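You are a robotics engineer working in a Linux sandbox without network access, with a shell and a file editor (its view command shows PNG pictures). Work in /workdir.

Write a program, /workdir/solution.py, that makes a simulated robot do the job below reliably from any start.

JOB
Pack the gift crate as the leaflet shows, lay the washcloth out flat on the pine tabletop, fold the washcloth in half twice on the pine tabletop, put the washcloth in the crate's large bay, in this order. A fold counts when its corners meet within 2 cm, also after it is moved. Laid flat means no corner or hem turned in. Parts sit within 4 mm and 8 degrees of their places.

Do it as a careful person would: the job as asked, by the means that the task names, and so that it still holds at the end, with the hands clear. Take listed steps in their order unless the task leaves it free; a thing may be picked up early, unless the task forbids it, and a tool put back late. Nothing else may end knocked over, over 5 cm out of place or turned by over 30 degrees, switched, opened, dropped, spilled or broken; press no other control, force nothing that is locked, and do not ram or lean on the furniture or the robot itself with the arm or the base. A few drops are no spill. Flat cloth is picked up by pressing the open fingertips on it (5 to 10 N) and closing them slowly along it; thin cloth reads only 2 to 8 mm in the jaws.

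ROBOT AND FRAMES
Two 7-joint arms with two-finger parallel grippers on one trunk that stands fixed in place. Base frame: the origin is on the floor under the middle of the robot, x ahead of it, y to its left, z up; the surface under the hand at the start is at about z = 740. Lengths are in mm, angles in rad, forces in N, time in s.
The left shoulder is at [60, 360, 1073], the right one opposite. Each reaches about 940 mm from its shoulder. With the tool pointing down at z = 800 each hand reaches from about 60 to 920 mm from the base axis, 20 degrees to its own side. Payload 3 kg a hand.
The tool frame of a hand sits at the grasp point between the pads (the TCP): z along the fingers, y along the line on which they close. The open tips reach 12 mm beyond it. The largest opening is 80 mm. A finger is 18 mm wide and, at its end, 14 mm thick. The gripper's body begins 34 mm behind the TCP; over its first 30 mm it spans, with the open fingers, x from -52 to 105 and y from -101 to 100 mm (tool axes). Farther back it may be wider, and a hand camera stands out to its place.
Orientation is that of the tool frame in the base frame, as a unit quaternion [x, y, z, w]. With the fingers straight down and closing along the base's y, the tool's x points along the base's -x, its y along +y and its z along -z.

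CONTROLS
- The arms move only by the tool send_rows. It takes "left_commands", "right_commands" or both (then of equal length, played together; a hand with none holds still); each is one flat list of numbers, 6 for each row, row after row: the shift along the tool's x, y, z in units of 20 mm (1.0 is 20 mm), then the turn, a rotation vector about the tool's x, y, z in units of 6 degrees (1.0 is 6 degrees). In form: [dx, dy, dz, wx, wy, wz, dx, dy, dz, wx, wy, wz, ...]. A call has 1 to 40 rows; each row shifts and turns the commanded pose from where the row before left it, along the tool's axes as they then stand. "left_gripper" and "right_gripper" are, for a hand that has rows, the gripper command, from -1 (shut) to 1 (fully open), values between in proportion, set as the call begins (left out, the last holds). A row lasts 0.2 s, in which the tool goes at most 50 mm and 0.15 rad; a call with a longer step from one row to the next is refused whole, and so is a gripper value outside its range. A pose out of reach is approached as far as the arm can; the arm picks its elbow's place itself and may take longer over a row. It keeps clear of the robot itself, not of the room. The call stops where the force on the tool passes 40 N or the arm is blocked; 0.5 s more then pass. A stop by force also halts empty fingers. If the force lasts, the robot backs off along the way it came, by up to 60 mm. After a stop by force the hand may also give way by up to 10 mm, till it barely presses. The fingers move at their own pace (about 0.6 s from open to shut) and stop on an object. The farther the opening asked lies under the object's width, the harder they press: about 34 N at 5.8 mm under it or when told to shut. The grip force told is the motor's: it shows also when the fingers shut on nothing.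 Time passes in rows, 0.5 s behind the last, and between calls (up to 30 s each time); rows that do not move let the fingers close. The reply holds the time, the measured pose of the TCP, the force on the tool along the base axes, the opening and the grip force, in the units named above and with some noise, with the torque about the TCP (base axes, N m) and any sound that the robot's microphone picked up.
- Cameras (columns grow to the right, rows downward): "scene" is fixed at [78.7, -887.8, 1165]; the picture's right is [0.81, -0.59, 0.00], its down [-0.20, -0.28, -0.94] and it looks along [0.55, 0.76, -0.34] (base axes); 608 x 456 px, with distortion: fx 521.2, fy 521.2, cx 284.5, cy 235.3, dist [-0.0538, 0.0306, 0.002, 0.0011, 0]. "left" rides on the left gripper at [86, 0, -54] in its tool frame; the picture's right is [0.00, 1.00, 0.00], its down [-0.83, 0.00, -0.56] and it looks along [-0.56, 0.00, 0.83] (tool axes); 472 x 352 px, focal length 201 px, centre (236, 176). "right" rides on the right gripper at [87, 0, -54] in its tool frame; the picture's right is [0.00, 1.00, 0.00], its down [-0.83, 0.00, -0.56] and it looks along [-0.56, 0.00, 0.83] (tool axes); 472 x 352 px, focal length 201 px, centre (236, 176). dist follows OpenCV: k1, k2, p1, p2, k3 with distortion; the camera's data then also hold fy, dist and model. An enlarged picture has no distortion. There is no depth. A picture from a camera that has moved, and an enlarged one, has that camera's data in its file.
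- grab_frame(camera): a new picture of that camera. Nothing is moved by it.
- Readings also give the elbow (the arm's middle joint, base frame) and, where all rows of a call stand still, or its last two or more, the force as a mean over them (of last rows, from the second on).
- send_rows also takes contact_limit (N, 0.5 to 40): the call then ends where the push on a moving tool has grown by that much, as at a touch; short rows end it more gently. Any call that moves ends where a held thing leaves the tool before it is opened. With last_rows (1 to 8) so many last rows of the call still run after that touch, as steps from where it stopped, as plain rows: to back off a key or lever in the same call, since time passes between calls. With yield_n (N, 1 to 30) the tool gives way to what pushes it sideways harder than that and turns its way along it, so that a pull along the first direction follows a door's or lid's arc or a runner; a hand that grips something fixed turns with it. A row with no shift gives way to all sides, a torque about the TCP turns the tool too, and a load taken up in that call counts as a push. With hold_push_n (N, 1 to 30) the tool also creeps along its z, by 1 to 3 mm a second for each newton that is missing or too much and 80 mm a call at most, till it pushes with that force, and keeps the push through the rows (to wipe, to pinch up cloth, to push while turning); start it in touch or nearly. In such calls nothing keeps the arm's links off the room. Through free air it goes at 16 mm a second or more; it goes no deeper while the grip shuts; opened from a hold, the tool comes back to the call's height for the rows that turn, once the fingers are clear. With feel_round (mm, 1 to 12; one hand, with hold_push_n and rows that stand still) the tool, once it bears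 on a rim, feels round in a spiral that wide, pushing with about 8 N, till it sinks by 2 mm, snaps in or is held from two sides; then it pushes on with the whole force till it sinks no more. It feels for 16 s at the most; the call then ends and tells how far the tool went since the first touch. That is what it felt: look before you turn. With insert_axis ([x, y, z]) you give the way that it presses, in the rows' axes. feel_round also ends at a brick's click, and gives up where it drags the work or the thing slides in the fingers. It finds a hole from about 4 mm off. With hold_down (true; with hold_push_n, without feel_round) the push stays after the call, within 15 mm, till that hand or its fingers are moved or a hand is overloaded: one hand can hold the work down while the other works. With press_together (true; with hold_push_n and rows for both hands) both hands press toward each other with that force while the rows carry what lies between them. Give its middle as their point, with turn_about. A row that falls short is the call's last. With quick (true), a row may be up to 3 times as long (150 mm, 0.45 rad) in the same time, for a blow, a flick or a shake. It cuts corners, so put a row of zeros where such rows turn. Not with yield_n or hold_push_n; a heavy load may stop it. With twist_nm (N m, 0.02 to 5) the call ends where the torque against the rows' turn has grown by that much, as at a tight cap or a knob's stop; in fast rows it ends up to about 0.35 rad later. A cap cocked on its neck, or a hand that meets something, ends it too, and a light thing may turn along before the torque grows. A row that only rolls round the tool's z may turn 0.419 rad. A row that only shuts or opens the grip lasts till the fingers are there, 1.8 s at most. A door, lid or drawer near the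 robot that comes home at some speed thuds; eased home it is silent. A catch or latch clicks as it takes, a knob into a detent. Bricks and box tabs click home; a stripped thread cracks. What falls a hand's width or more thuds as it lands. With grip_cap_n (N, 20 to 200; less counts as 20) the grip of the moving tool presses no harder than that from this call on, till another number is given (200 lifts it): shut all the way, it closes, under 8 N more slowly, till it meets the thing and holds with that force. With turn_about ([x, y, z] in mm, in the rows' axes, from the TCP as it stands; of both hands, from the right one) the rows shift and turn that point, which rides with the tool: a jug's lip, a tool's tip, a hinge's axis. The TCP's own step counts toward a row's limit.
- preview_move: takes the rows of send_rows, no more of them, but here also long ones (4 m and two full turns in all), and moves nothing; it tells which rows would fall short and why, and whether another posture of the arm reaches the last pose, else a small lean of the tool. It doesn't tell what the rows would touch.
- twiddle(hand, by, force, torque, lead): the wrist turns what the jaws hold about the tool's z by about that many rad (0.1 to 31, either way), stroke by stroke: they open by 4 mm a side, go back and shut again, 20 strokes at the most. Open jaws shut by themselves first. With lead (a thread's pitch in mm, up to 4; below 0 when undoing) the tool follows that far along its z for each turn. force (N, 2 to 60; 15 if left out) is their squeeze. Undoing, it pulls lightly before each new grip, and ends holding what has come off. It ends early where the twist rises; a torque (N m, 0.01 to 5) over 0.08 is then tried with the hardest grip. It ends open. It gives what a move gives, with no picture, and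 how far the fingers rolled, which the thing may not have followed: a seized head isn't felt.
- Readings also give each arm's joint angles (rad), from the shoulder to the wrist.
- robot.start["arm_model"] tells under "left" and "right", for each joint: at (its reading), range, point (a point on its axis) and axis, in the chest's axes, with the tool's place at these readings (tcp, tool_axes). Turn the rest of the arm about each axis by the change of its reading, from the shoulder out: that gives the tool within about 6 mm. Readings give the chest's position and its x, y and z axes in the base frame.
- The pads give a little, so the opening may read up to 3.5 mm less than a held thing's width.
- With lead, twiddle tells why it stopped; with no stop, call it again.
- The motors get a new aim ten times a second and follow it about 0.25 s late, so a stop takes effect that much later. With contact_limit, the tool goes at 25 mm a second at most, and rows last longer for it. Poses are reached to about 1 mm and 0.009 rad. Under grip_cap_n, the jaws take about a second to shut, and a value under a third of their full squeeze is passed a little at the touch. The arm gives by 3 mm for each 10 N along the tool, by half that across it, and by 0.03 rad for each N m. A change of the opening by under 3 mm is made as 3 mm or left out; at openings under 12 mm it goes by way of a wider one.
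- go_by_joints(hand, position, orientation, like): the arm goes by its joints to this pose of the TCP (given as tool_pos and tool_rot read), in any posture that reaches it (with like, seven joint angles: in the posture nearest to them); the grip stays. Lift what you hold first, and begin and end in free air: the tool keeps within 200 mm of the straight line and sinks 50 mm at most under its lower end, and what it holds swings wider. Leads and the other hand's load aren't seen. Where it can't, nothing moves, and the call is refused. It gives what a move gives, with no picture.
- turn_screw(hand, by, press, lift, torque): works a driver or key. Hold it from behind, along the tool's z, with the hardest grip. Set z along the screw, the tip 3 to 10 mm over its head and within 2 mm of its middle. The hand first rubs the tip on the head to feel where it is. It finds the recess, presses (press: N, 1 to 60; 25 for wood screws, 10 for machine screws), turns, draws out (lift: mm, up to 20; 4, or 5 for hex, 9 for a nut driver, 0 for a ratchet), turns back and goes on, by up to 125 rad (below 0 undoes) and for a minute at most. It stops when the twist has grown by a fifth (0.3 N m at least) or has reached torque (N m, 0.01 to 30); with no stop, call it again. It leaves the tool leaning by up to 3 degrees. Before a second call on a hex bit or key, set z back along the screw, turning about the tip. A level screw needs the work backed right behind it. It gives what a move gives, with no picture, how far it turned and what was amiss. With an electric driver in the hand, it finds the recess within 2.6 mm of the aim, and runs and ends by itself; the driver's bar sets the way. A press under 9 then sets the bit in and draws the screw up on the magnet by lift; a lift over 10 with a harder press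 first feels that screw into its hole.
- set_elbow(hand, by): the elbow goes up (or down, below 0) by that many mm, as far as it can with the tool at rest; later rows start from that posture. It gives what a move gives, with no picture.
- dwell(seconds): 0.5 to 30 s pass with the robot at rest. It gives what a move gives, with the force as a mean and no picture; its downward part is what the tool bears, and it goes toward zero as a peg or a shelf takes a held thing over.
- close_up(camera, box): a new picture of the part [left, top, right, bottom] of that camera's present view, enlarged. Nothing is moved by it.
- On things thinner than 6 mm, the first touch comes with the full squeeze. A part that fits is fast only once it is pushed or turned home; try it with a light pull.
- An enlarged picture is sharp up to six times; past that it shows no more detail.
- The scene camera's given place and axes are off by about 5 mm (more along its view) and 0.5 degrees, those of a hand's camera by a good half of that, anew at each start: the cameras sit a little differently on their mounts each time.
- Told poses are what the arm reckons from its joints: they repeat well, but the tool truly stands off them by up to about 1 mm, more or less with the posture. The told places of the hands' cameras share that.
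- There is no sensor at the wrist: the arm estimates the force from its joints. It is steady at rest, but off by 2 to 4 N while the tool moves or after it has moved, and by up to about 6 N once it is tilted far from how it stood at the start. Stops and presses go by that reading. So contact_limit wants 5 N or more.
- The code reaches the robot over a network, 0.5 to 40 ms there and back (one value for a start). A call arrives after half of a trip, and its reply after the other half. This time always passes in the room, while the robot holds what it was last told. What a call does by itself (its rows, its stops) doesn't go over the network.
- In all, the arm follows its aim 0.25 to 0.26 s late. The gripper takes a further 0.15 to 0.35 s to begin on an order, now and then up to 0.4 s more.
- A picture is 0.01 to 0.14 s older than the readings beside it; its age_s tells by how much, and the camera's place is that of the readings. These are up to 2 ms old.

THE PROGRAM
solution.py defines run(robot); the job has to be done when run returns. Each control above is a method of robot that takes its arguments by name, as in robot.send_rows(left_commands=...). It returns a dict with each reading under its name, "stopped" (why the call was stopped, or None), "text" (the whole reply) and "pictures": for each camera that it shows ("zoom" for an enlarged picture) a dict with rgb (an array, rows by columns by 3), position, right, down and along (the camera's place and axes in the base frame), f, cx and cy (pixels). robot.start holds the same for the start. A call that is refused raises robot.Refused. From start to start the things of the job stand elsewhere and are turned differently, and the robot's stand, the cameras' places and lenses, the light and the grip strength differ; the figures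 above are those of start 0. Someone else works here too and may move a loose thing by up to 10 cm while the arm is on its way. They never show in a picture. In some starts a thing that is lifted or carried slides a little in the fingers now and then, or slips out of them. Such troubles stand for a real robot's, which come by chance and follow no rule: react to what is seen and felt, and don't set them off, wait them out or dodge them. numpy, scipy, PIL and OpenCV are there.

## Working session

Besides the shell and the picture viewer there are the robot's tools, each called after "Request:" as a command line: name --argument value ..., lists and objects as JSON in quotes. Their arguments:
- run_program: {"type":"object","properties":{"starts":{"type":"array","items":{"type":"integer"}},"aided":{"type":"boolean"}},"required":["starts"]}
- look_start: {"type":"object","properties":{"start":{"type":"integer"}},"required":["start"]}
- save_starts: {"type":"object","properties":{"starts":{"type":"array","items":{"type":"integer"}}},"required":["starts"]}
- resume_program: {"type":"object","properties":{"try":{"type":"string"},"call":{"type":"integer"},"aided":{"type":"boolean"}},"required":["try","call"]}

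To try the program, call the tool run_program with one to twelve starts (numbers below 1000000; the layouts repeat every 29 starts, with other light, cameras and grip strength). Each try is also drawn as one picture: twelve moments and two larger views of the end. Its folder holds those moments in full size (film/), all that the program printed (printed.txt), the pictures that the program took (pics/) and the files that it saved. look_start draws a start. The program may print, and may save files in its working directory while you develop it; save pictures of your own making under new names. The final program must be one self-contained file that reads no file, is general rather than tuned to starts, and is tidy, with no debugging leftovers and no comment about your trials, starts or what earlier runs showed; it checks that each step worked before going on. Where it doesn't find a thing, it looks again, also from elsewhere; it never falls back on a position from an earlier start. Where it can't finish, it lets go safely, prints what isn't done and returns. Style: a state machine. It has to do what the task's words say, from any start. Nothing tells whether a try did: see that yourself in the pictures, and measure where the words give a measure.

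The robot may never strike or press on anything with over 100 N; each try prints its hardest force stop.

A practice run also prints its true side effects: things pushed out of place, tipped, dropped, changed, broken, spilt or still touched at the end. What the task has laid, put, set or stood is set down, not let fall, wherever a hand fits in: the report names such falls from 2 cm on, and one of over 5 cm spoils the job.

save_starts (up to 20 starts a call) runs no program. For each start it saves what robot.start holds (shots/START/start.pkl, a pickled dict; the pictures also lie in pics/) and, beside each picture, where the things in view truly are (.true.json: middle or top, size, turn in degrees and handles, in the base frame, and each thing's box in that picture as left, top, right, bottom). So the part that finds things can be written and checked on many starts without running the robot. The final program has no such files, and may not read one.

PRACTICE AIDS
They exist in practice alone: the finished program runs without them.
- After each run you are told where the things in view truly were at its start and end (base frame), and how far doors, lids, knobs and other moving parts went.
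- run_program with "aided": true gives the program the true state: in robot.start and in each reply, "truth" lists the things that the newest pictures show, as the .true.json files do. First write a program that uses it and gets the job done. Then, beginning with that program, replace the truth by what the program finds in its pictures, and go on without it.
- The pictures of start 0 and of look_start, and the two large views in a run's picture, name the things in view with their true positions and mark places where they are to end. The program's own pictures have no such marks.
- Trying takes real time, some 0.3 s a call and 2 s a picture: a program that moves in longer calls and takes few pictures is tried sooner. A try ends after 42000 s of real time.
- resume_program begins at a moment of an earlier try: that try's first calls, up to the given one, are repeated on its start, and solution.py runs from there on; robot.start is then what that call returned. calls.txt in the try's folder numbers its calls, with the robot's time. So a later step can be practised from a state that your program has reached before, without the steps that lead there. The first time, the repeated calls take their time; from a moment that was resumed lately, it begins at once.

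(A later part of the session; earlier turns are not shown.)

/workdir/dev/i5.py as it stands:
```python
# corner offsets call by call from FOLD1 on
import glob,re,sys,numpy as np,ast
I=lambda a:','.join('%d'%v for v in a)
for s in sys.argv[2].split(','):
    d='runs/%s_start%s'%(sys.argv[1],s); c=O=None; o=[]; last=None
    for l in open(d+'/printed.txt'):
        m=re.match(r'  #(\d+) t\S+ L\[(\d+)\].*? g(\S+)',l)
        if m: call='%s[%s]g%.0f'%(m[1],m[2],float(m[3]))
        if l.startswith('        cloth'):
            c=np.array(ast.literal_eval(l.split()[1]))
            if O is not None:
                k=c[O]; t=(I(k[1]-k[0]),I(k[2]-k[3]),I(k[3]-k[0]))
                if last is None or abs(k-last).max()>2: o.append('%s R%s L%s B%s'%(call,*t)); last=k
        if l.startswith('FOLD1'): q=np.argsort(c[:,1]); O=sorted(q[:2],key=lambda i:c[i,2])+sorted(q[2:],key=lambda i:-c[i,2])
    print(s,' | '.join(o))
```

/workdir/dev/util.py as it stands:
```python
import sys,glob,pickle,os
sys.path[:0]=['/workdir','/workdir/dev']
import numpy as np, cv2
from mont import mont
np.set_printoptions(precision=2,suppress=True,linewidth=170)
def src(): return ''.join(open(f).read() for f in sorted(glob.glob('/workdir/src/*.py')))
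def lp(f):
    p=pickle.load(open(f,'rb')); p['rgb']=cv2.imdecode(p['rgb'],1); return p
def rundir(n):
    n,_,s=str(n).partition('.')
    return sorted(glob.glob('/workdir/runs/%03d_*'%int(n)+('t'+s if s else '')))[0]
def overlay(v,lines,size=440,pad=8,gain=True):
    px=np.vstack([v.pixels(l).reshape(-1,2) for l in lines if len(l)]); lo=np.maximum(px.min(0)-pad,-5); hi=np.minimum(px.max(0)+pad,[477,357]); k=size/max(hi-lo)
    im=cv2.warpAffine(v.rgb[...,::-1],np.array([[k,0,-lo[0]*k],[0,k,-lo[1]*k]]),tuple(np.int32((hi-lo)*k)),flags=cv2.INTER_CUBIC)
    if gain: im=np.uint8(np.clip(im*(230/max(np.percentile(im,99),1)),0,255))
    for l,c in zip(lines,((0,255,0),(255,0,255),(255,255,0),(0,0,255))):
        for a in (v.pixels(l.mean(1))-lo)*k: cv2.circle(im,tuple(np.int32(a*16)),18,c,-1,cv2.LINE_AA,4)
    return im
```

Request:
run_program --starts '[262,263,264,265,266,267,268,269,270,271,272,273]'

```text
start 262: the program ran to its end; ended at 406 s after 209 calls; force stops 0; side effects: none; picture: runs/031_start262/film.png
truly, at the start (base frame, mm): crate divider middle [414.0, -280.0, 771.0], turned -5.0 degrees; bubble bath bottle middle [516.0, -386.0, 782.0], turned 3.0 degrees; lip balm middle [576.0, -344.0, 769.0], turned 27.0 degrees; guest soap middle [610.0, -295.0, 760.0], turned -12.0 degrees; gift ball middle [362.0, -450.0, 765.0], turned -147.0 degrees; gift ball middle [578.0, -425.0, 765.0], turned -75.0 degrees; gift ball middle [360.0, -369.0, 765.0], turned -42.0 degrees; washcloth middle [561.0, 172.0, 758.0], its own corners [[558.0, 283.0, 743.0], [501.0, 186.0, 743.0], [591.0, 1.0, 743.0], [675.0, 207.0, 744.0]], 37% lying open; pine tabletop top [598.0, -60.0, 740.0], turned -90.0 degrees; crate's large bay top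 [442.0, -125.0, 745.0], turned -90.0 degrees; divider rest middle [414.0, -280.0, 749.0], turned -95.0 degrees; pine gift crate middle [506.0, -125.0, 760.0], turned -90.0 degrees; leaflet middle [782.0, -250.0, 873.0], turned -90.0 degrees
truly, at the end (base frame, mm): crate divider middle [539.0, -129.0, 772.0], turned -90.0 degrees; bubble bath bottle middle [636.0, -65.0, 806.0], turned 2.0 degrees; lip balm middle [636.0, -115.0, 793.0], turned 27.0 degrees; guest soap middle [635.0, -183.0, 784.0], turned -90.0 degrees; gift ball middle [576.0, -68.0, 789.0], turned -87.0 degrees; gift ball middle [575.0, -131.0, 789.0], turned -76.0 degrees; gift ball middle [575.0, -194.0, 789.0], turned -132.0 degrees; washcloth middle [436.0, -141.0, 759.0], its own corners [[374.0, -67.0, 762.0], [366.0, -66.0, 757.0], [367.0, -68.0, 751.0], [381.0, -76.0, 767.0]], 28% lying open; pine tabletop top [598.0, -60.0, 740.0], turned -90.0 degrees; crate's large bay top [443.0, -129.0, 745.0], turned -90.0 degrees; divider rest middle [414.0, -282.0, 749.0], turned -94.0 degrees
truly, parts that move: light switch rocker turns from -7 (shut) to 7 (open) degrees: 7 at the start, 7 to 7 on the way, 7 at the end
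The job is done.

start 263: the program ran to its end; ended at 526 s after 273 calls; force stops 0; side effects: none; picture: runs/031_start263/film.png
truly, at the start (base frame, mm): crate divider middle [647.0, -170.0, 771.0], turned 1.0 degrees; bubble bath bottle middle [792.0, -260.0, 782.0], turned 146.0 degrees; lip balm middle [718.0, -333.0, 769.0], turned 89.0 degrees; guest soap middle [708.0, -268.0, 760.0], turned 25.0 degrees; gift ball middle [493.0, -235.0, 765.0], turned -117.0 degrees; gift ball middle [582.0, -364.0, 765.0], turned -78.0 degrees; gift ball middle [509.0, -315.0, 765.0], turned 4.0 degrees; washcloth middle [646.0, 304.0, 759.0], its own corners [[634.0, 399.0, 743.0], [580.0, 305.0, 743.0], [721.0, 145.0, 743.0], [745.0, 359.0, 746.0]], 37% lying open; pine tabletop top [748.0, 40.0, 740.0], turned -90.0 degrees; crate's large bay top [592.0, -25.0, 745.0], turned -90.0 degrees; divider rest middle [647.0, -170.0, 749.0], turned -89.0 degrees; pine gift crate middle [656.0, -25.0, 760.0], turned -90.0 degrees
truly, at the end (base frame, mm): crate divider middle [688.0, -28.0, 772.0], turned 90.0 degrees; bubble bath bottle middle [783.0, 35.0, 806.0], turned -154.0 degrees; lip balm middle [785.0, -14.0, 793.0], turned 60.0 degrees; guest soap middle [784.0, -81.0, 784.0], turned 90.0 degrees; gift ball middle [725.0, 33.0, 789.0], turned 17.0 degrees; gift ball middle [723.0, -30.0, 789.0], turned -99.0 degrees; gift ball middle [724.0, -93.0, 789.0], turned 4.0 degrees; washcloth middle [595.0, -35.0, 758.0], its own corners [[518.0, 32.0, 760.0], [528.0, 35.0, 755.0], [526.0, 35.0, 749.0], [535.0, 33.0, 766.0]], 26% lying open; pine tabletop top [748.0, 40.0, 740.0], turned -90.0 degrees; crate's large bay top [592.0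, -29.0, 745.0], turned -90.0 degrees
truly, parts that move: light switch rocker turns from -7 (shut) to 7 (open) degrees: 7 at the start, 7 to 7 on the way, 7 at the end
pick: the blue ball is not firmly in the jaws
pick: the blue ball is not where it was
spread: the right hand has no proper hold of the washcloth
The job is done.

start 264: the program ran to its end; ended at 424 s after 213 calls; force stops 0; side effects: none; picture: runs/031_start264/film.png
truly, at the start (base frame, mm): crate divider middle [529.0, -230.0, 771.0], turned -7.0 degrees; bubble bath bottle middle [530.0, -342.0, 782.0], turned -22.0 degrees; lip balm middle [393.0, -315.0, 769.0], turned -159.0 degrees; guest soap middle [633.0, -303.0, 760.0], turned -127.0 degrees; gift ball middle [382.0, -388.0, 765.0], turned -43.0 degrees; gift ball middle [607.0, -390.0, 765.0], turned 98.0 degrees; gift ball middle [460.0, -297.0, 765.0], turned -177.0 degrees; washcloth middle [538.0, 279.0, 758.0], its own corners [[522.0, 374.0, 743.0], [474.0, 275.0, 743.0], [621.0, 120.0, 743.0], [629.0, 342.0, 744.0]], 37% lying open; pine tabletop top [648.0, -10.0, 740.0], turned -90.0 degrees; crate's large bay top [492.0, -75.0, 745.0], turned -90.0 degrees; divider rest middle [529.0, -230.0, 749.0], turned -97.0 degrees; pine gift crate middle [556.0, -75.0, 760.0], turned -90.0 degrees; leaflet middle [832.0, -200.0, 873.0], turned -90.0 degrees
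truly, at the end (base frame, mm): crate divider middle [587.0, -80.0, 772.0], turned -90.0 degrees; bubble bath bottle middle [682.0, -14.0, 806.0], turned -23.0 degrees; lip balm middle [683.0, -65.0, 793.0], turned -159.0 degrees; guest soap middle [682.0, -133.0, 784.0], turned -90.0 degrees; gift ball middle [623.0, -18.0, 789.0], turned 2.0 degrees; gift ball middle [624.0, -80.0, 789.0], turned 52.0 degrees; gift ball middle [623.0, -144.0, 789.0], turned 152.0 degrees; washcloth middle [488.0, -87.0, 758.0], its own corners [[415.0, -17.0, 761.0], [417.0, -17.0, 755.0], [419.0, -17.0, 749.0], [425.0, -26.0, 767.0]], 26% lying open; pine tabletop top [648.0, -10.0, 740.0], turned -90.0 degrees; crate's large bay top [491.0, -80.0, 745.0], turned -90.0 degrees
truly, parts that move: light switch rocker turns from -7 (shut) to 7 (open) degrees: 7 at the start, 7 to 7 on the way, 7 at the end
The job is done.

start 265: the program ran to its end; ended at 433 s after 231 calls; force stops 0; side effects: none; picture: runs/031_start265/film.png
truly, at the start (base frame, mm): crate divider middle [553.0, -227.0, 771.0], turned -1.0 degrees; bubble bath bottle middle [568.0, -406.0, 782.0], turned 153.0 degrees; lip balm middle [636.0, -381.0, 769.0], turned -91.0 degrees; guest soap middle [701.0, -269.0, 760.0], turned 30.0 degrees; gift ball middle [498.0, -303.0, 765.0], turned 121.0 degrees; gift ball middle [741.0, -336.0, 765.0], turned 0.0 degrees; gift ball middle [604.0, -318.0, 765.0], turned 65.0 degrees; washcloth middle [600.0, 254.0, 759.0], its own corners [[618.0, 344.0, 743.0], [537.0, 273.0, 743.0], [628.0, 81.0, 743.0], [710.0, 279.0, 744.0]], 37% lying open; pine tabletop top [698.0, -10.0, 740.0], turned -90.0 degrees; crate's large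 bay top [542.0, -75.0, 745.0], turned -90.0 degrees; divider rest middle [553.0, -227.0, 749.0], turned -91.0 degrees; pine gift crate middle [606.0, -75.0, 760.0], turned -90.0 degrees
truly, at the end (base frame, mm): crate divider middle [636.0, -79.0, 772.0], turned -90.0 degrees; bubble bath bottle middle [733.0, -16.0, 806.0], turned 153.0 degrees; lip balm middle [733.0, -65.0, 793.0], turned -77.0 degrees; guest soap middle [733.0, -132.0, 784.0], turned -90.0 degrees; gift ball middle [673.0, -18.0, 789.0], turned 151.0 degrees; gift ball middle [673.0, -80.0, 789.0], turned 0.0 degrees; gift ball middle [673.0, -144.0, 789.0], turned 69.0 degrees; washcloth middle [542.0, -86.0, 757.0], its own corners [[465.0, -17.0, 761.0], [477.0, -12.0, 756.0], [475.0, -12.0, 751.0], [485.0, -17.0, 767.0]], 28% lying open; pine tabletop top [698.0, -10.0, 740.0], turned -90.0 degrees; crate's large bay top [540.0, -80.0, 745.0], turned -90.0 degrees
truly, parts that move: light switch rocker turns from -7 (shut) to 7 (open) degrees: 7 at the start, 7 to 7 on the way, 7 at the end
pick: the green ball is not where it was
The job is done.

start 266: the program ran to its end; ended at 448 s after 222 calls; force stops 0; side effects: none; picture: runs/031_start266/film.png
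truly, at the start (base frame, mm): crate divider middle [604.0, -137.0, 771.0], turned -4.0 degrees; bubble bath bottle middle [545.0, -300.0, 782.0], turned 22.0 degrees; lip balm middle [567.0, -235.0, 769.0], turned -47.0 degrees; guest soap middle [626.0, -233.0, 760.0], turned -128.0 degrees; gift ball middle [450.0, -268.0, 765.0], turned 36.0 degrees; gift ball middle [732.0, -239.0, 765.0], turned 100.0 degrees; gift ball middle [444.0, -142.0, 765.0], turned 90.0 degrees; washcloth middle [586.0, 372.0, 759.0], its own corners [[573.0, 469.0, 744.0], [524.0, 377.0, 743.0], [639.0, 209.0, 743.0], [686.0, 432.0, 747.0]], 36% lying open; pine tabletop top [698.0, 90.0, 740.0], turned -90.0 degrees; crate's large bay top [541.0, 25.0, 745.0], turned -90.0 degrees; divider rest middle [604.0, -137.0, 749.0], turned -94.0 degrees; pine gift crate middle [606.0, 25.0, 760.0], turned -90.0 degrees; leaflet middle [882.0, -100.0, 873.0], turned -90.0 degrees
truly, at the end (base frame, mm): crate divider middle [639.0, 23.0, 772.0], turned -90.0 degrees; bubble bath bottle middle [736.0, 89.0, 806.0], turned 126.0 degrees; lip balm middle [736.0, 38.0, 793.0], turned 28.0 degrees; guest soap middle [734.0, -29.0, 784.0], turned 90.0 degrees; gift ball middle [676.0, 86.0, 789.0], turned 65.0 degrees; gift ball middle [675.0, 23.0, 789.0], turned 115.0 degrees; gift ball middle [676.0, -41.0, 789.0], turned 105.0 degrees; washcloth middle [543.0, 20.0, 758.0], its own corners [[468.0, 89.0, 760.0], [479.0, 93.0, 755.0], [476.0, 93.0, 749.0], [486.0, 90.0, 771.0]], 28% lying open; pine tabletop top [698.0, 90.0, 740.0], turned -90.0 degrees; crate's large bay top [543.0, 22.0, 745.0], turned -90.0 degrees
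The job is done.

start 267: the program ran to its end; ended at 433 s after 223 calls; force stops 0; side effects: none; picture: runs/031_start267/film.png
truly, at the start (base frame, mm): crate divider middle [589.0, -225.0, 771.0], turned 2.0 degrees; bubble bath bottle middle [566.0, -404.0, 782.0], turned -175.0 degrees; lip balm middle [635.0, -278.0, 769.0], turned -152.0 degrees; guest soap middle [719.0, -306.0, 760.0], turned -4.0 degrees; gift ball middle [554.0, -333.0, 765.0], turned 156.0 degrees; gift ball middle [734.0, -370.0, 765.0], turned -154.0 degrees; gift ball middle [448.0, -305.0, 765.0], turned -110.0 degrees; washcloth middle [592.0, 240.0, 759.0], its own corners [[576.0, 330.0, 743.0], [529.0, 234.0, 743.0], [681.0, 88.0, 743.0], [685.0, 300.0, 743.0]], 36% lying open; pine tabletop top [698.0, -10.0, 740.0], turned -90.0 degrees; crate's large bay top [542.0, -75.0, 745.0], turned -90.0 degrees; divider rest middle [589.0, -225.0, 749.0], turned -88.0 degrees; pine gift crate middle [606.0, -75.0, 760.0], turned -90.0 degrees; leaflet middle [882.0, -200.0, 873.0], turned -90.0 degrees
truly, at the end (base frame, mm): crate divider middle [639.0, -80.0, 772.0], turned 90.0 degrees; bubble bath bottle middle [736.0, -14.0, 806.0], turned -175.0 degrees; lip balm middle [736.0, -65.0, 793.0], turned -152.0 degrees; guest soap middle [735.0, -132.0, 784.0], turned 90.0 degrees; gift ball middle [676.0, -17.0, 789.0], turned -153.0 degrees; gift ball middle [675.0, -80.0, 789.0], turned -136.0 degrees; gift ball middle [675.0, -144.0, 789.0], turned -123.0 degrees; washcloth middle [546.0, -80.0, 760.0], its own corners [[491.0, -8.0, 761.0], [476.0, -6.0, 757.0], [473.0, -8.0, 752.0], [492.0, -10.0, 767.0]], 26% lying open; pine tabletop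 top [698.0, -10.0, 740.0], turned -90.0 degrees; crate's large bay top [543.0, -80.0, 745.0], turned -90.0 degrees
The job is done.

start 268: the program ran to its end; ended at 444 s after 218 calls; force stops 0; side effects: none; picture: runs/031_start268/film.png
truly, at the start (base frame, mm): crate divider middle [646.0, -138.0, 771.0], turned -11.0 degrees; bubble bath bottle middle [522.0, -307.0, 782.0], turned 178.0 degrees; lip balm middle [492.0, -204.0, 769.0], turned 136.0 degrees; guest soap middle [470.0, -142.0, 760.0], turned -84.0 degrees; gift ball middle [444.0, -311.0, 765.0], turned 55.0 degrees; gift ball middle [731.0, -242.0, 765.0], turned 9.0 degrees; gift ball middle [592.0, -257.0, 765.0], turned -121.0 degrees; washcloth middle [574.0, 333.0, 759.0], its own corners [[591.0, 427.0, 743.0], [513.0, 348.0, 743.0], [600.0, 157.0, 743.0], [680.0, 362.0, 744.0]], 37% lying open; pine tabletop top [698.0, 90.0, 740.0], turned -90.0 degrees; crate's large bay top [542.0, 25.0, 745.0], turned -90.0 degrees; divider rest middle [646.0, -138.0, 749.0], turned -101.0 degrees; pine gift crate middle [606.0, 25.0, 760.0], turned -90.0 degrees; leaflet middle [882.0, -100.0, 873.0], turned -90.0 degrees; light switch rocker middle [984.0, -280.0, 1193.0], turned to 7.0 degrees (shut -7.0, open 7.0)
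truly, at the end (base frame, mm): crate divider middle [639.0, 21.0, 772.0], turned -90.0 degrees; bubble bath bottle middle [735.0, 85.0, 806.0], turned -62.0 degrees; lip balm middle [736.0, 35.0, 793.0], turned -179.0 degrees; guest soap middle [736.0, -31.0, 784.0], turned -90.0 degrees; gift ball middle [675.0, 84.0, 789.0], turned 85.0 degrees; gift ball middle [676.0, 20.0, 789.0], turned 39.0 degrees; gift ball middle [674.0, -42.0, 789.0], turned -120.0 degrees; washcloth middle [545.0, 12.0, 758.0], its own corners [[470.0, 81.0, 761.0], [478.0, 84.0, 756.0], [477.0, 84.0, 750.0], [486.0, 80.0, 767.0]], 27% lying open; pine tabletop top [698.0, 90.0, 740.0], turned -90.0 degrees; crate's large bay top [543.0, 20.0, 745.0], turned -90.0 degrees
truly, parts that move: light switch rocker turns from -7 (shut) to 7 (open) degrees: 7 at the start, 7 to 7 on the way, 7 at the end
The job is done.

start 269: the program ran to its end; ended at 609 s after 318 calls; force stops 0; side effects: none; picture: runs/031_start269/film.png
truly, at the start (base frame, mm): crate divider middle [578.0, -180.0, 771.0], turned -9.0 degrees; bubble bath bottle middle [554.0, -353.0, 782.0], turned -114.0 degrees; lip balm middle [723.0, -159.0, 769.0], turned -63.0 degrees; guest soap middle [643.0, -287.0, 760.0], turned 142.0 degrees; gift ball middle [741.0, -301.0, 765.0], turned -163.0 degrees; gift ball middle [554.0, -285.0, 765.0], turned -175.0 degrees; gift ball middle [453.0, -286.0, 765.0], turned 162.0 degrees; washcloth middle [683.0, 290.0, 759.0], its own corners [[698.0, 384.0, 743.0], [621.0, 304.0, 743.0], [711.0, 113.0, 743.0], [789.0, 320.0, 745.0]], 37% lying open; pine tabletop top [748.0, 40.0, 740.0], turned -90.0 degrees; crate's large bay top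 [592.0, -25.0, 745.0], turned -90.0 degrees; divider rest middle [578.0, -180.0, 749.0], turned -99.0 degrees; pine gift crate middle [656.0, -25.0, 760.0], turned -90.0 degrees
truly, at the end (base frame, mm): crate divider middle [688.0, -27.0, 772.0], turned -90.0 degrees; bubble bath bottle middle [784.0, 39.0, 806.0], turned -144.0 degrees; lip balm middle [786.0, -11.0, 793.0], turned -138.0 degrees; guest soap middle [786.0, -79.0, 784.0], turned -90.0 degrees; gift ball middle [724.0, 36.0, 789.0], turned -179.0 degrees; gift ball middle [724.0, -27.0, 789.0], turned 64.0 degrees; gift ball middle [725.0, -90.0, 789.0], turned 163.0 degrees; washcloth middle [590.0, -31.0, 758.0], its own corners [[517.0, 42.0, 761.0], [526.0, 43.0, 756.0], [525.0, 43.0, 750.0], [535.0, 39.0, 767.0]], 28% lying open; pine tabletop top [748.0, 40.0, 740.0], turned -90.0 degrees; crate's large bay top [592.0, -28.0, 745.0], turned -90.0 degrees
truly, parts that move: light switch rocker turns from -7 (shut) to 7 (open) degrees: 7 at the start, 7 to 7 on the way, 7 at the end
carry: the right hand was stopped on its way: stopped in row 4 (right hand): the held thing left the tool; the commanded pose is now the measured one
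set_down: the right hand was stopped on its way: stopped in row 6 (right hand): the held thing left the tool; the commanded pose is now the measured one
The job is done.

start 270: the program ran to its end; ended at 432 s after 209 calls; force stops 0; side effects: none; picture: runs/031_start270/film.png
truly, at the start (base frame, mm): crate divider middle [622.0, -169.0, 771.0], turned 0.0 degrees; bubble bath bottle middle [630.0, -266.0, 782.0], turned -10.0 degrees; lip balm middle [794.0, -242.0, 769.0], turned -160.0 degrees; guest soap middle [676.0, -326.0, 760.0], turned 5.0 degrees; gift ball middle [519.0, -344.0, 765.0], turned -90.0 degrees; gift ball middle [717.0, -261.0, 765.0], turned -46.0 degrees; gift ball middle [535.0, -274.0, 765.0], turned 160.0 degrees; washcloth middle [608.0, 291.0, 759.0], its own corners [[622.0, 379.0, 743.0], [547.0, 304.0, 743.0], [641.0, 116.0, 743.0], [710.0, 320.0, 744.0]], 37% lying open; pine tabletop top [748.0, 40.0, 740.0], turned -90.0 degrees; crate's large bay top [592.0, -25.0, 745.0], turned -90.0 degrees; pine gift crate middle [656.0, -25.0, 760.0], turned -90.0 degrees
truly, at the end (base frame, mm): crate divider middle [689.0, -29.0, 772.0], turned 90.0 degrees; bubble bath bottle middle [785.0, 35.0, 806.0], turned -54.0 degrees; lip balm middle [787.0, -13.0, 793.0], turned -132.0 degrees; guest soap middle [786.0, -82.0, 784.0], turned 89.0 degrees; gift ball middle [727.0, 34.0, 789.0], turned 45.0 degrees; gift ball middle [726.0, -30.0, 789.0], turned -46.0 degrees; gift ball middle [726.0, -92.0, 789.0], turned -155.0 degrees; washcloth middle [584.0, -34.0, 758.0], its own corners [[520.0, 39.0, 762.0], [516.0, 39.0, 757.0], [519.0, 39.0, 751.0], [525.0, 36.0, 768.0]], 26% lying open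; pine tabletop top [748.0, 40.0, 740.0], turned -90.0 degrees; crate's large bay top [593.0, -29.0, 745.0], turned -90.0 degrees
truly, parts that move: light switch rocker turns from -7 (shut) to 7 (open) degrees: 7 at the start, 7 to 7 on the way, 7 at the end
The job is done.

start 271: the program ran to its end; ended at 416 s after 211 calls; force stops 0; side effects: none; picture: runs/031_start271/film.png
truly, at the start (base frame, mm): crate divider middle [581.0, -177.0, 771.0], turned -2.0 degrees; bubble bath bottle middle [695.0, -345.0, 782.0], turned 84.0 degrees; lip balm middle [737.0, -166.0, 769.0], turned -31.0 degrees; guest soap middle [575.0, -342.0, 760.0], turned 121.0 degrees; gift ball middle [487.0, -269.0, 765.0], turned 138.0 degrees; gift ball middle [619.0, -262.0, 765.0], turned -113.0 degrees; gift ball middle [435.0, -188.0, 765.0], turned -128.0 degrees; washcloth middle [620.0, 304.0, 760.0], its own corners [[668.0, 399.0, 743.0], [573.0, 339.0, 743.0], [583.0, 138.0, 743.0], [733.0, 281.0, 744.0]], 36% lying open; pine tabletop top [698.0, 40.0, 740.0], turned -90.0 degrees; crate's large bay top [542.0, -25.0, 745.0], turned -90.0 degrees; divider rest middle [581.0, -177.0, 749.0], turned -92.0 degrees; pine gift crate middle [606.0, -25.0, 760.0], turned -90.0 degrees
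truly, at the end (base frame, mm): crate divider middle [638.0, -29.0, 772.0], turned -90.0 degrees; bubble bath bottle middle [733.0, 37.0, 806.0], turned 88.0 degrees; lip balm middle [735.0, -13.0, 793.0], turned -29.0 degrees; guest soap middle [733.0, -81.0, 784.0], turned 90.0 degrees; gift ball middle [674.0, 34.0, 789.0], turned -87.0 degrees; gift ball middle [673.0, -30.0, 789.0], turned -53.0 degrees; gift ball middle [674.0, -93.0, 789.0], turned -113.0 degrees; washcloth middle [539.0, -36.0, 758.0], its own corners [[467.0, 36.0, 761.0], [474.0, 38.0, 756.0], [474.0, 37.0, 750.0], [482.0, 35.0, 769.0]], 27% lying open; pine tabletop top [698.0, 40.0, 740.0], turned -90.0 degrees; crate's large bay top [542.0, -30.0, 745.0], turned -90.0 degrees
The job is done.

start 272: the program ran to its end; ended at 451 s after 229 calls; force stops 0; side effects: none; picture: runs/031_start272/film.png
truly, at the start (base frame, mm): crate divider middle [621.0, -168.0, 771.0], turned 0.0 degrees; bubble bath bottle middle [548.0, -231.0, 782.0], turned 125.0 degrees; lip balm middle [632.0, -339.0, 769.0], turned 169.0 degrees; guest soap middle [562.0, -342.0, 760.0], turned -136.0 degrees; gift ball middle [673.0, -269.0, 765.0], turned -64.0 degrees; gift ball middle [414.0, -214.0, 765.0], turned 108.0 degrees; gift ball middle [491.0, -298.0, 765.0], turned -89.0 degrees; washcloth middle [568.0, 300.0, 759.0], its own corners [[618.0, 395.0, 743.0], [520.0, 337.0, 743.0], [531.0, 135.0, 743.0], [684.0, 276.0, 744.0]], 35% lying open; pine tabletop top [698.0, 40.0, 740.0], turned -90.0 degrees; crate's large bay top [542.0, -25.0, 745.0], turned -90.0 degrees; divider rest middle [621.0, -168.0, 749.0], turned -90.0 degrees; pine gift crate middle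 [606.0, -25.0, 760.0], turned -90.0 degrees; leaflet middle [882.0, -150.0, 873.0], turned -90.0 degrees
truly, at the end (base frame, mm): crate divider middle [639.0, -30.0, 772.0], turned 90.0 degrees; bubble bath bottle middle [735.0, 36.0, 806.0], turned 140.0 degrees; lip balm middle [736.0, -15.0, 793.0], turned 171.0 degrees; guest soap middle [736.0, -82.0, 784.0], turned -90.0 degrees; gift ball middle [676.0, 33.0, 789.0], turned 26.0 degrees; gift ball middle [675.0, -29.0, 789.0], turned -147.0 degrees; gift ball middle [675.0, -93.0, 789.0], turned -89.0 degrees; washcloth middle [543.0, -34.0, 758.0], its own corners [[469.0, 36.0, 760.0], [477.0, 40.0, 756.0], [476.0, 40.0, 750.0], [486.0, 35.0, 767.0]], 27% lying open; pine tabletop top [698.0, 40.0, 740.0], turned -90.0 degrees; crate's large bay top [543.0, -31.0, 745.0], turned -90.0 degrees
truly, parts that move: light switch rocker turns from -7 (shut) to 7 (open) degrees: 7 at the start, 7 to 7 on the way, 7 at the end
pick: the soap is not where it was
The job is done.

start 273: the program ran to its end; ended at 409 s after 210 calls; force stops 0; side effects: none; picture: runs/031_start273/film.png
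truly, at the start (base frame, mm): crate divider middle [568.0, -225.0, 771.0], turned -1.0 degrees; bubble bath bottle middle [624.0, -306.0, 782.0], turned 64.0 degrees; lip balm middle [700.0, -259.0, 769.0], turned 155.0 degrees; guest soap middle [643.0, -392.0, 760.0], turned -131.0 degrees; gift ball middle [394.0, -367.0, 765.0], turned -89.0 degrees; gift ball middle [505.0, -313.0, 765.0], turned -57.0 degrees; gift ball middle [410.0, -291.0, 765.0], turned -54.0 degrees; washcloth middle [515.0, 276.0, 759.0], its own corners [[533.0, 366.0, 743.0], [453.0, 290.0, 743.0], [540.0, 103.0, 743.0], [623.0, 309.0, 745.0]], 36% lying open; pine tabletop top [648.0, -10.0, 740.0], turned -90.0 degrees; crate's large bay top [492.0, -75.0, 745.0], turned -90.0 degrees; divider rest middle [568.0, -225.0, 749.0], turned -91.0 degrees; pine gift crate middle [556.0, -75.0, 760.0], turned -90.0 degrees; leaflet middle [832.0, -200.0, 873.0], turned -90.0 degrees; light switch rocker middle [934.0, -380.0, 1193.0], turned to 7.0 degrees (shut -7.0, open 7.0)
truly, at the end (base frame, mm): crate divider middle [588.0, -79.0, 772.0], turned -90.0 degrees; bubble bath bottle middle [686.0, -13.0, 806.0], turned 64.0 degrees; lip balm middle [685.0, -62.0, 793.0], turned 155.0 degrees; guest soap middle [684.0, -131.0, 784.0], turned -90.0 degrees; gift ball middle [625.0, -16.0, 789.0], turned -44.0 degrees; gift ball middle [624.0, -79.0, 789.0], turned 168.0 degrees; gift ball middle [625.0, -142.0, 789.0], turned -158.0 degrees; washcloth middle [490.0, -86.0, 760.0], its own corners [[419.0, -14.0, 761.0], [432.0, -9.0, 755.0], [429.0, -10.0, 749.0], [426.0, -24.0, 768.0]], 25% lying open; pine tabletop top [648.0, -10.0, 740.0], turned -90.0 degrees; crate's large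 bay top [492.0, -80.0, 745.0], turned -90.0 degrees
truly, parts that move: light switch rocker turns from -7 (shut) to 7 (open) degrees: 7 at the start, 7 to 7 on the way, 7 at the end
The job is done.
```

```bash
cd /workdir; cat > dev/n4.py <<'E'
# per run: own indices (RB,RT,LT,LB), flat skew, fold-1 offsets, fold-2 offsets
import glob,re,sys,numpy as np,ast
I=lambda a:','.join('%d'%v for v in a)
for d in sorted(sum((glob.glob('runs/%s_*'%r) for r in sys.argv[1:]),[])):
    c=O=None; o=''
    for l in open(d+'/printed.txt'):
        if l.startswith('        cloth'): c=np.array(ast.literal_eval(l.split()[1]))
        if l.startswith('FLAT'): F=c
        if l.startswith('FOLD1'):
            q=np.argsort(c[:,1]); O=sorted(q[:2],key=lambda i:c[i,2])+sorted(q[2:],key=lambda i:-c[i,2]); k=c[O]; f=F[O]
            o=' own %s flatRT-RB %s LT-LB %s w %d,%d | R %s L %s w %d,%d x%d'%(''.join(map(str,O)),I((f[1]-f[0])[:2]),I((f[2]-f[3])[:2]),f[3,1]-f[0,1],f[2,1]-f[1,1],I((k[1]-k[0])[:2]),I((k[2]-k[3])[:2]),k[3,1]-k[0,1],k[2,1]-k[1,1],k[0,0])
        if l.startswith('FOLD2') and O: k=c[O]; o+=' | R %s L %s B %s top%s'%(I((k[1]-k[0])[:2]),I((k[2]-k[3])[:2]),I((k[3]-k[0])[:2]),l.split()[-1][:2]); break
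    if o: print(d[5:].replace('start',''),o)
E
python3 dev/n4.py 021 022 026 030
```

```text
021_117  own 2103 flatRT-RB -296,-13 LT-LB -294,-16 w 293,290 | R -6,1 L -8,-3 w 298,294 x497 | R -6,-1 L -6,-7 B 4,1 top54
021_118  own 2301 flatRT-RB -295,-26 LT-LB -290,-17 w 282,291 | R -16,8 L 3,9 w 295,296 x506 | R -17,9 L 4,-21 B -20,24 top37
021_121  own 2103 flatRT-RB -297,5 LT-LB -294,2 w 294,291 | R -5,5 L -2,0 w 298,293 x477 | R 4,-25 L -4,2 B 3,-45 top46
021_122  own 2103 flatRT-RB -296,-4 LT-LB -294,-5 w 292,291 | R -2,6 L -2,1 w 297,292 x469 | R -2,2 L 5,-18 B -5,9 top31
021_124  own 2103 flatRT-RB -295,-1 LT-LB -293,-3 w 292,290 | R -1,20 L -11,-8 w 290,262 x498 | R 28,-35 L -11,5 B 3,-30 top36
021_125  own 2103 flatRT-RB -293,5 LT-LB -294,-1 w 295,289 | R -3,6 L 0,2 w 296,292 x505 | R 0,-1 L 5,-15 B -3,2 top30
021_126  own 2103 flatRT-RB -296,19 LT-LB -294,11 w 298,290 | R -5,9 L -2,0 w 299,290 x475 | R -2,5 L 1,-8 B -2,-2 top39
021_128  own 2103 flatRT-RB -296,2 LT-LB -295,-1 w 296,293 | R -7,2 L -8,-2 w 297,293 x495 | R -7,3 L -1,-15 B -1,8 top56
021_58  own 2103 flatRT-RB -295,12 LT-LB -295,6 w 298,292 | R -7,3 L -10,-1 w 298,294 x494 | R -7,0 L -9,-5 B 3,0 top36
022_112  own 2103 flatRT-RB -294,3 LT-LB -295,-7 w 296,286 | R -5,-1 L -2,-1 w 287,287 x587
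022_117  own 2103 flatRT-RB -296,-15 LT-LB -295,-17 w 292,290 | R -6,0 L -9,-2 w 296,294 x502 | R -7,0 L -9,0 B -2,-2 top40
022_118  own 2103 flatRT-RB -294,3 LT-LB -295,-1 w 294,290 | R -4,7 L -2,1 w 296,290 x503 | R -4,4 L -4,4 B 3,-1 top34
022_121  own 2103 flatRT-RB -297,4 LT-LB -293,-1 w 297,292 | R -4,2 L -4,0 w 295,293 x471 | R -3,2 L -3,-6 B 2,-2 top39
022_122  own 3210 flatRT-RB -290,-8 LT-LB -294,-13 w 292,287 | R 2,5 L -5,-1 w 297,291 x475 | R -1,0 L -6,-4 B 3,0 top37
022_124  own 2103 flatRT-RB -295,2 LT-LB -294,-2 w 294,290 | R -4,6 L -1,2 w 296,292 x501
022_125  own 2103 flatRT-RB -294,-4 LT-LB -293,-7 w 293,290 | R -4,4 L -1,2 w 295,293 x508 | R -3,3 L -1,-14 B -8,9 top31
022_126  own 2103 flatRT-RB -296,24 LT-LB -294,17 w 297,290 | R -3,9 L -3,2 w 298,291 x474 | R -1,4 L 5,-19 B -3,7 top35
022_128  own 2103 flatRT-RB -295,12 LT-LB -294,9 w 294,291 | R -10,6 L -9,-1 w 298,291 x500 | R -8,4 L -5,-9 B -2,8 top38
022_131  own 2103 flatRT-RB -295,9 LT-LB -295,-2 w 297,286 | R -8,2 L -2,-1 w 289,286 x597
022_58  own 2103 flatRT-RB -294,6 LT-LB -295,-1 w 298,291 | R -8,2 L -9,-2 w 298,294 x488 | R -8,1 L -9,1 B 1,-2 top47
022_73  own 2103 flatRT-RB -295,15 LT-LB -296,3 w 298,286 | R -6,2 L -1,-1 w 287,284 x598
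026_204  own 2103 flatRT-RB -296,-11 LT-LB -295,-13 w 293,291 | R -7,5 L -6,0 w 299,294 x479 | R -7,2 L -5,-6 B -7,-1 top36
026_240  own 2103 flatRT-RB -295,-5 LT-LB -295,-6 w 291,290 | R -3,4 L -2,0 w 295,291 x503 | R -4,2 L 0,-9 B -7,1 top38
026_241  own 2103 flatRT-RB -295,5 LT-LB -293,4 w 292,291 | R -3,4 L 0,2 w 295,293 x505 | R -2,2 L 0,-18 B -6,8 top32
026_242  own 2103 flatRT-RB -296,19 LT-LB -294,12 w 296,289 | R -3,7 L -2,0 w 298,291 x473 | R -4,4 L -1,-4 B -1,6 top48
026_243  own 2103 flatRT-RB -295,21 LT-LB -293,18 w 293,290 | R -4,10 L -4,2 w 298,290 x475 | R -4,5 L -3,-5 B -3,4 top43
026_244  own 2103 flatRT-RB -294,20 LT-LB -294,14 w 296,290 | R -6,6 L -7,2 w 298,294 x476 | R -6,3 L -5,-7 B -2,1 top38
026_246  own 2103 flatRT-RB -295,3 LT-LB -294,0 w 292,289 | R -4,5 L -3,0 w 297,292 x557 | R -4,5 L -2,-6 B -5,1 top42
026_247  own 2103 flatRT-RB -295,0 LT-LB -295,-11 w 297,286 | R -5,4 L -3,-2 w 297,291 x544 | R -4,2 L 3,-12 B -11,3 top36
026_248  own 2103 flatRT-RB -296,1 LT-LB -294,-3 w 294,290 | R -2,6 L -2,1 w 297,292 x474 | R -2,3 L 4,-17 B -9,10 top29
026_249  own 2103 flatRT-RB -296,15 LT-LB -294,8 w 296,289 | R -5,7 L -1,1 w 297,291 x509 | R -4,5 L 6,-19 B -11,10 top46
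030_250  own 2103 flatRT-RB -295,-8 LT-LB -294,-11 w 293,290 | R -7,3 L -5,-2 w 298,293 x495 | R -7,1 L -3,-6 B -8,5 top51
030_251  own 2103 flatRT-RB -296,-3 LT-LB -294,-5 w 294,292 | R -8,6 L -6,1 w 297,292 x477 | R -8,4 L 0,-14 B -11,11 top32
030_252  own 2103 flatRT-RB -294,10 LT-LB -296,7 w 294,291 | R -3,4 L -2,0 w 297,293 x504 | R -2,3 L 0,-7 B -7,-3 top35
030_253  own 2103 flatRT-RB -295,1 LT-LB -294,-2 w 291,288 | R -5,10 L -2,1 w 298,289 x559 | R -2,5 L -1,-15 B -6,9 top33
030_254  own 2103 flatRT-RB -296,11 LT-LB -294,9 w 292,290 | R -5,6 L -4,-1 w 298,291 x474 | R -4,2 L 4,-14 B -11,2 top34
030_256  own 2103 flatRT-RB -293,0 LT-LB -294,-5 w 294,289 | R -3,5 L -1,1 w 296,292 x503 | R -3,4 L 0,-6 B -6,0 top41
030_257  own 2103 flatRT-RB -295,15 LT-LB -295,3 w 298,286 | R -5,3 L -1,0 w 296,293 x551 | R -5,1 L 3,-15 B -13,8 top33
030_258  own 2103 flatRT-RB -296,17 LT-LB -294,10 w 297,290 | R -2,7 L -1,0 w 298,291 x555 | R -2,4 L 4,-14 B -8,2 top33
030_259  own 2103 flatRT-RB -295,2 LT-LB -295,-2 w 295,291 | R -7,1 L -8,-2 w 299,296 x477 | R -7,-1 L -6,-6 B -6,-1 top36
030_260  own 2103 flatRT-RB -297,-5 LT-LB -294,-8 w 293,290 | R -4,6 L -4,-1 w 298,291 x558 | R -2,3 L -2,-7 B -4,-2 top38
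030_261  own 2103 flatRT-RB -293,-7 LT-LB -295,-7 w 291,291 | R -8,0 L -7,-2 w 297,295 x481 | R -8,-1 L -7,-2 B -6,-2 top36
```

```bash
cd /workdir; python3 dev/i5.py 030 253,254,257,258,251,250,256 | cut -c1-520; cat dev/cl.py
```

```text
253 206[4]g60 R-5,10,9 L-1,2,6 B-10,297,0 | 207[7]g60 R-4,10,9 L-2,2,5 B-2,298,-3 | 214[1]g5 R-4,9,9 L-3,2,6 B-2,297,-6 | 215[40]g5 R-2,6,10 L-2,-18,-4 B-3,26,47 | 216[1]g5 R-2,6,10 L-2,-12,1 B-3,14,33 | 217[1]g30 R-3,6,9 L-1,-14,-2 B-6,10,23 | 218[7]g30 R-2,5,7 L-1,-15,-6 B-6,9,19 | 226[12]g67 R6,6,11 L-16,0,-10 B12,10,24 | 231[1]g10 R5,4,10 L-17,1,-6 B12,9,23 | 232[36]g10 R3,-6,10 L-16,6,-6 B10,-12,23 | 233[17]g10 R1,-7,12 L-16,7,-8 B8,-15,27 | 234[1]g30 R1,-7,12 L-16,7,-9 B7,-17,29 | 235[12]g30 R3,0,7 L-16,2,-6 
254 238[5]g60 R-5,5,5 L-4,0,5 B1,295,-8 | 245[1]g5 R-5,6,5 L-5,0,8 B2,296,-11 | 246[40]g5 R-4,3,6 L-2,-18,-10 B-5,20,52 | 247[1]g5 R-3,3,5 L-3,-21,-14 B-3,17,45 | 248[1]g30 R-4,2,6 L2,-13,-4 B-8,2,24 | 249[7]g30 R-4,2,5 L4,-14,-8 B-11,2,17 | 257[12]g67 R3,4,5 L-15,-2,-7 B5,9,16 | 262[1]g10 R2,4,5 L-17,-4,-10 B6,13,20 | 263[36]g10 R2,-1,6 L-16,9,-19 B6,-9,29 | 264[17]g10 R1,-3,6 L-15,10,-20 B4,-12,30 | 265[1]g30 R1,-2,7 L-14,7,-14 B3,-9,26 | 266[12]g30 R2,1,6 L-15,0,-6 B6,-1,17
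257 211[7]g60 R-5,3,6 L-1,1,11 B-2,295,-15 | 218[1]g5 R-5,3,6 L-3,0,8 B-1,297,-12 | 219[40]g5 R-4,2,6 L-1,-11,-6 B-9,17,45 | 220[1]g5 R-4,2,6 L-1,-11,-7 B-8,11,35 | 221[1]g30 R-4,1,6 L2,-13,-1 B-12,7,20 | 222[7]g30 R-5,1,6 L3,-15,-8 B-13,8,19 | 230[12]g67 R2,5,4 L-15,-3,-6 B11,14,14 | 231[17]g80 R3,5,5 L-16,-3,-5 B12,15,13 | 235[1]g10 R2,5,5 L-17,-4,-11 B12,16,21 | 236[36]g10 R1,-2,6 L-18,9,-19 B12,-9,31 | 237[17]g10 R-1,-2,6 L-17,10,-19 B9,-11,34 | 238[1]g30 R0,-3,9 L-14,8,-15 B6,-11,31 | 239[12]g30 R-1,0,6 L-15,0
258 301[4]g60 R-2,7,6 L-1,1,6 B0,297,0 | 302[7]g60 R-2,7,6 L-2,1,8 B-1,297,-8 | 310[40]g5 R-2,4,6 L-3,-24,-13 B-1,26,57 | 311[1]g5 R-1,4,6 L-3,-26,-16 B0,21,49 | 312[1]g30 R-1,4,5 L4,-15,-3 B-7,3,22 | 313[7]g30 R-2,4,6 L4,-14,-9 B-8,2,18 | 321[13]g68 R5,2,5 L-16,-2,-7 B6,8,17 | 322[17]g80 R5,3,5 L-16,-4,-8 B6,10,16 | 326[1]g10 R3,3,5 L-17,-4,-11 B6,11,22 | 327[36]g10 R3,-2,7 L-16,10,-17 B6,-11,28 | 328[17]g10 R1,-5,6 L-16,11,-19 B4,-15,29 | 329[1]g30 R2,-5,7 L-14,8,-14 B3,-12,25 | 330[12]g30 R3,0,6 L-14,1,-7 B5,-2,
251 266[4]g60 R-8,6,5 L-5,1,5 B-3,297,-3 | 267[5]g60 R-7,6,5 L-5,1,6 B3,296,-11 | 275[40]g5 R-7,3,5 L-8,-21,-11 B-4,32,54 | 276[1]g5 R-7,3,6 L-8,-25,-15 B-2,29,47 | 277[1]g30 R-7,4,6 L-1,-14,-4 B-9,12,24 | 278[7]g30 R-8,4,6 L0,-14,-6 B-11,11,17 | 286[12]g68 R4,7,3 L-15,1,-8 B13,10,15 | 287[17]g80 R4,8,2 L-15,1,-6 B13,12,13 | 291[1]g10 R3,8,3 L-16,0,-10 B13,12,18 | 292[36]g10 R1,1,8 L-17,7,-9 B13,-6,23 | 293[17]g10 R1,2,8 L-16,10,-11 B12,-8,26 | 294[1]g30 R1,1,9 L-14,11,-13 B10,-10,29 | 295[12]g30 R0,2,6 L-15,2,-6 B
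250 188[4]g60 R-7,3,6 L-5,-1,5 B-26,297,-2 | 189[5]g60 R-6,3,6 L-5,0,6 B-1,296,-8 | 196[1]g5 R-6,3,6 L-7,1,11 B0,296,-12 | 197[40]g5 R-6,2,6 L-8,-20,-10 B-2,29,53 | 198[1]g5 R-6,1,6 L-9,-24,-16 B-1,25,47 | 199[1]g30 R-6,2,6 L-5,-7,-7 B-5,6,21 | 200[7]g30 R-7,1,6 L-3,-6,-6 B-8,5,17 | 208[12]g68 R3,7,5 L-9,6,-7 B11,5,17 | 209[17]g80 R3,7,4 L-8,4,-7 B11,8,16 | 213[1]g9 R2,7,6 L-10,4,-7 B13,8,19 | 214[36]g9 R0,0,11 L-10,7,0 B13,-10,24 | 215[17]g9 R-1,-2,8 L-9,7,0 B7,-25,33 | 216[1]g30 R-2,-1,6 L-7,10,-7 B2,-20,20 | 217
256 180[4]g60 R-3,5,5 L-1,0,6 B-4,296,-4 | 181[5]g60 R-3,5,4 L-2,2,6 B-1,295,-11 | 189[40]g5 R-3,5,4 L-1,-10,-3 B-4,19,46 | 190[1]g5 R-3,5,5 L-2,-8,-3 B-4,10,35 | 191[1]g30 R-2,4,5 L0,-6,-8 B-5,1,21 | 192[7]g30 R-3,4,5 L0,-6,-6 B-6,0,17 | 198[3]g68 R-3,4,5 L-1,-7,-6 B-8,6,17 | 199[8]g68 R-2,4,4 L-3,-7,-6 B-7,11,16 | 200[12]g68 R4,3,7 L-9,4,-7 B16,8,19 | 201[17]g80 R4,3,6 L-7,2,-6 B13,10,16 | 205[1]g10 R3,1,6 L-9,1,-10 B13,9,20 | 206[36]g10 R-3,-11,-4 L-9,9,-6 B6,-27,25 | 207[17]g10 R1,-3,6 L-10,10,-10 B7,-18,41 | 2
import sys,re; sys.path.insert(0,'dev')
from util import *
# cl.py RUN starts tags [scale]: pictures before each cloth tag
ims=[];lab=[]; tags=sys.argv[3].split(',')
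for s in sys.argv[2].split(','):
    d=rundir(sys.argv[1]+'.'+s); L=open(d+'/printed.txt').read()
    for tag in tags:
        cam='scene' if tag.endswith('s') else 'left'; i=L.find('\n'+tag.rstrip('s')+' ')
        if i<0: ims.append(np.zeros((352,472,3),'u1')); lab.append(s); continue
        n=int(re.findall(r"#(\d+) close_up \{'camera': '%s"%cam,L[:i])[-1]); p=lp(d+'/c%03d.pkl'%n)
        ims.append(cv2.resize(np.uint8(np.clip(p['rgb'][...,::-1]*(240/np.percentile(p['rgb'],99.5)),0,255)),(472,352))); lab.append(f'{s}:{n} {tag}')
cv2.imwrite('tmp/a.png',mont(ims,len(tags) if len(tags)>2 else 6,float(sys.argv[4]) if len(sys.argv)>4 else .7,lab))
```

```bash
cd /workdir; python3 dev/cl.py 030 253,254,257,250,256,259 FOLD1,FOLD2,FOLD2s,BAY 0.62
```

```text
(no output)
```

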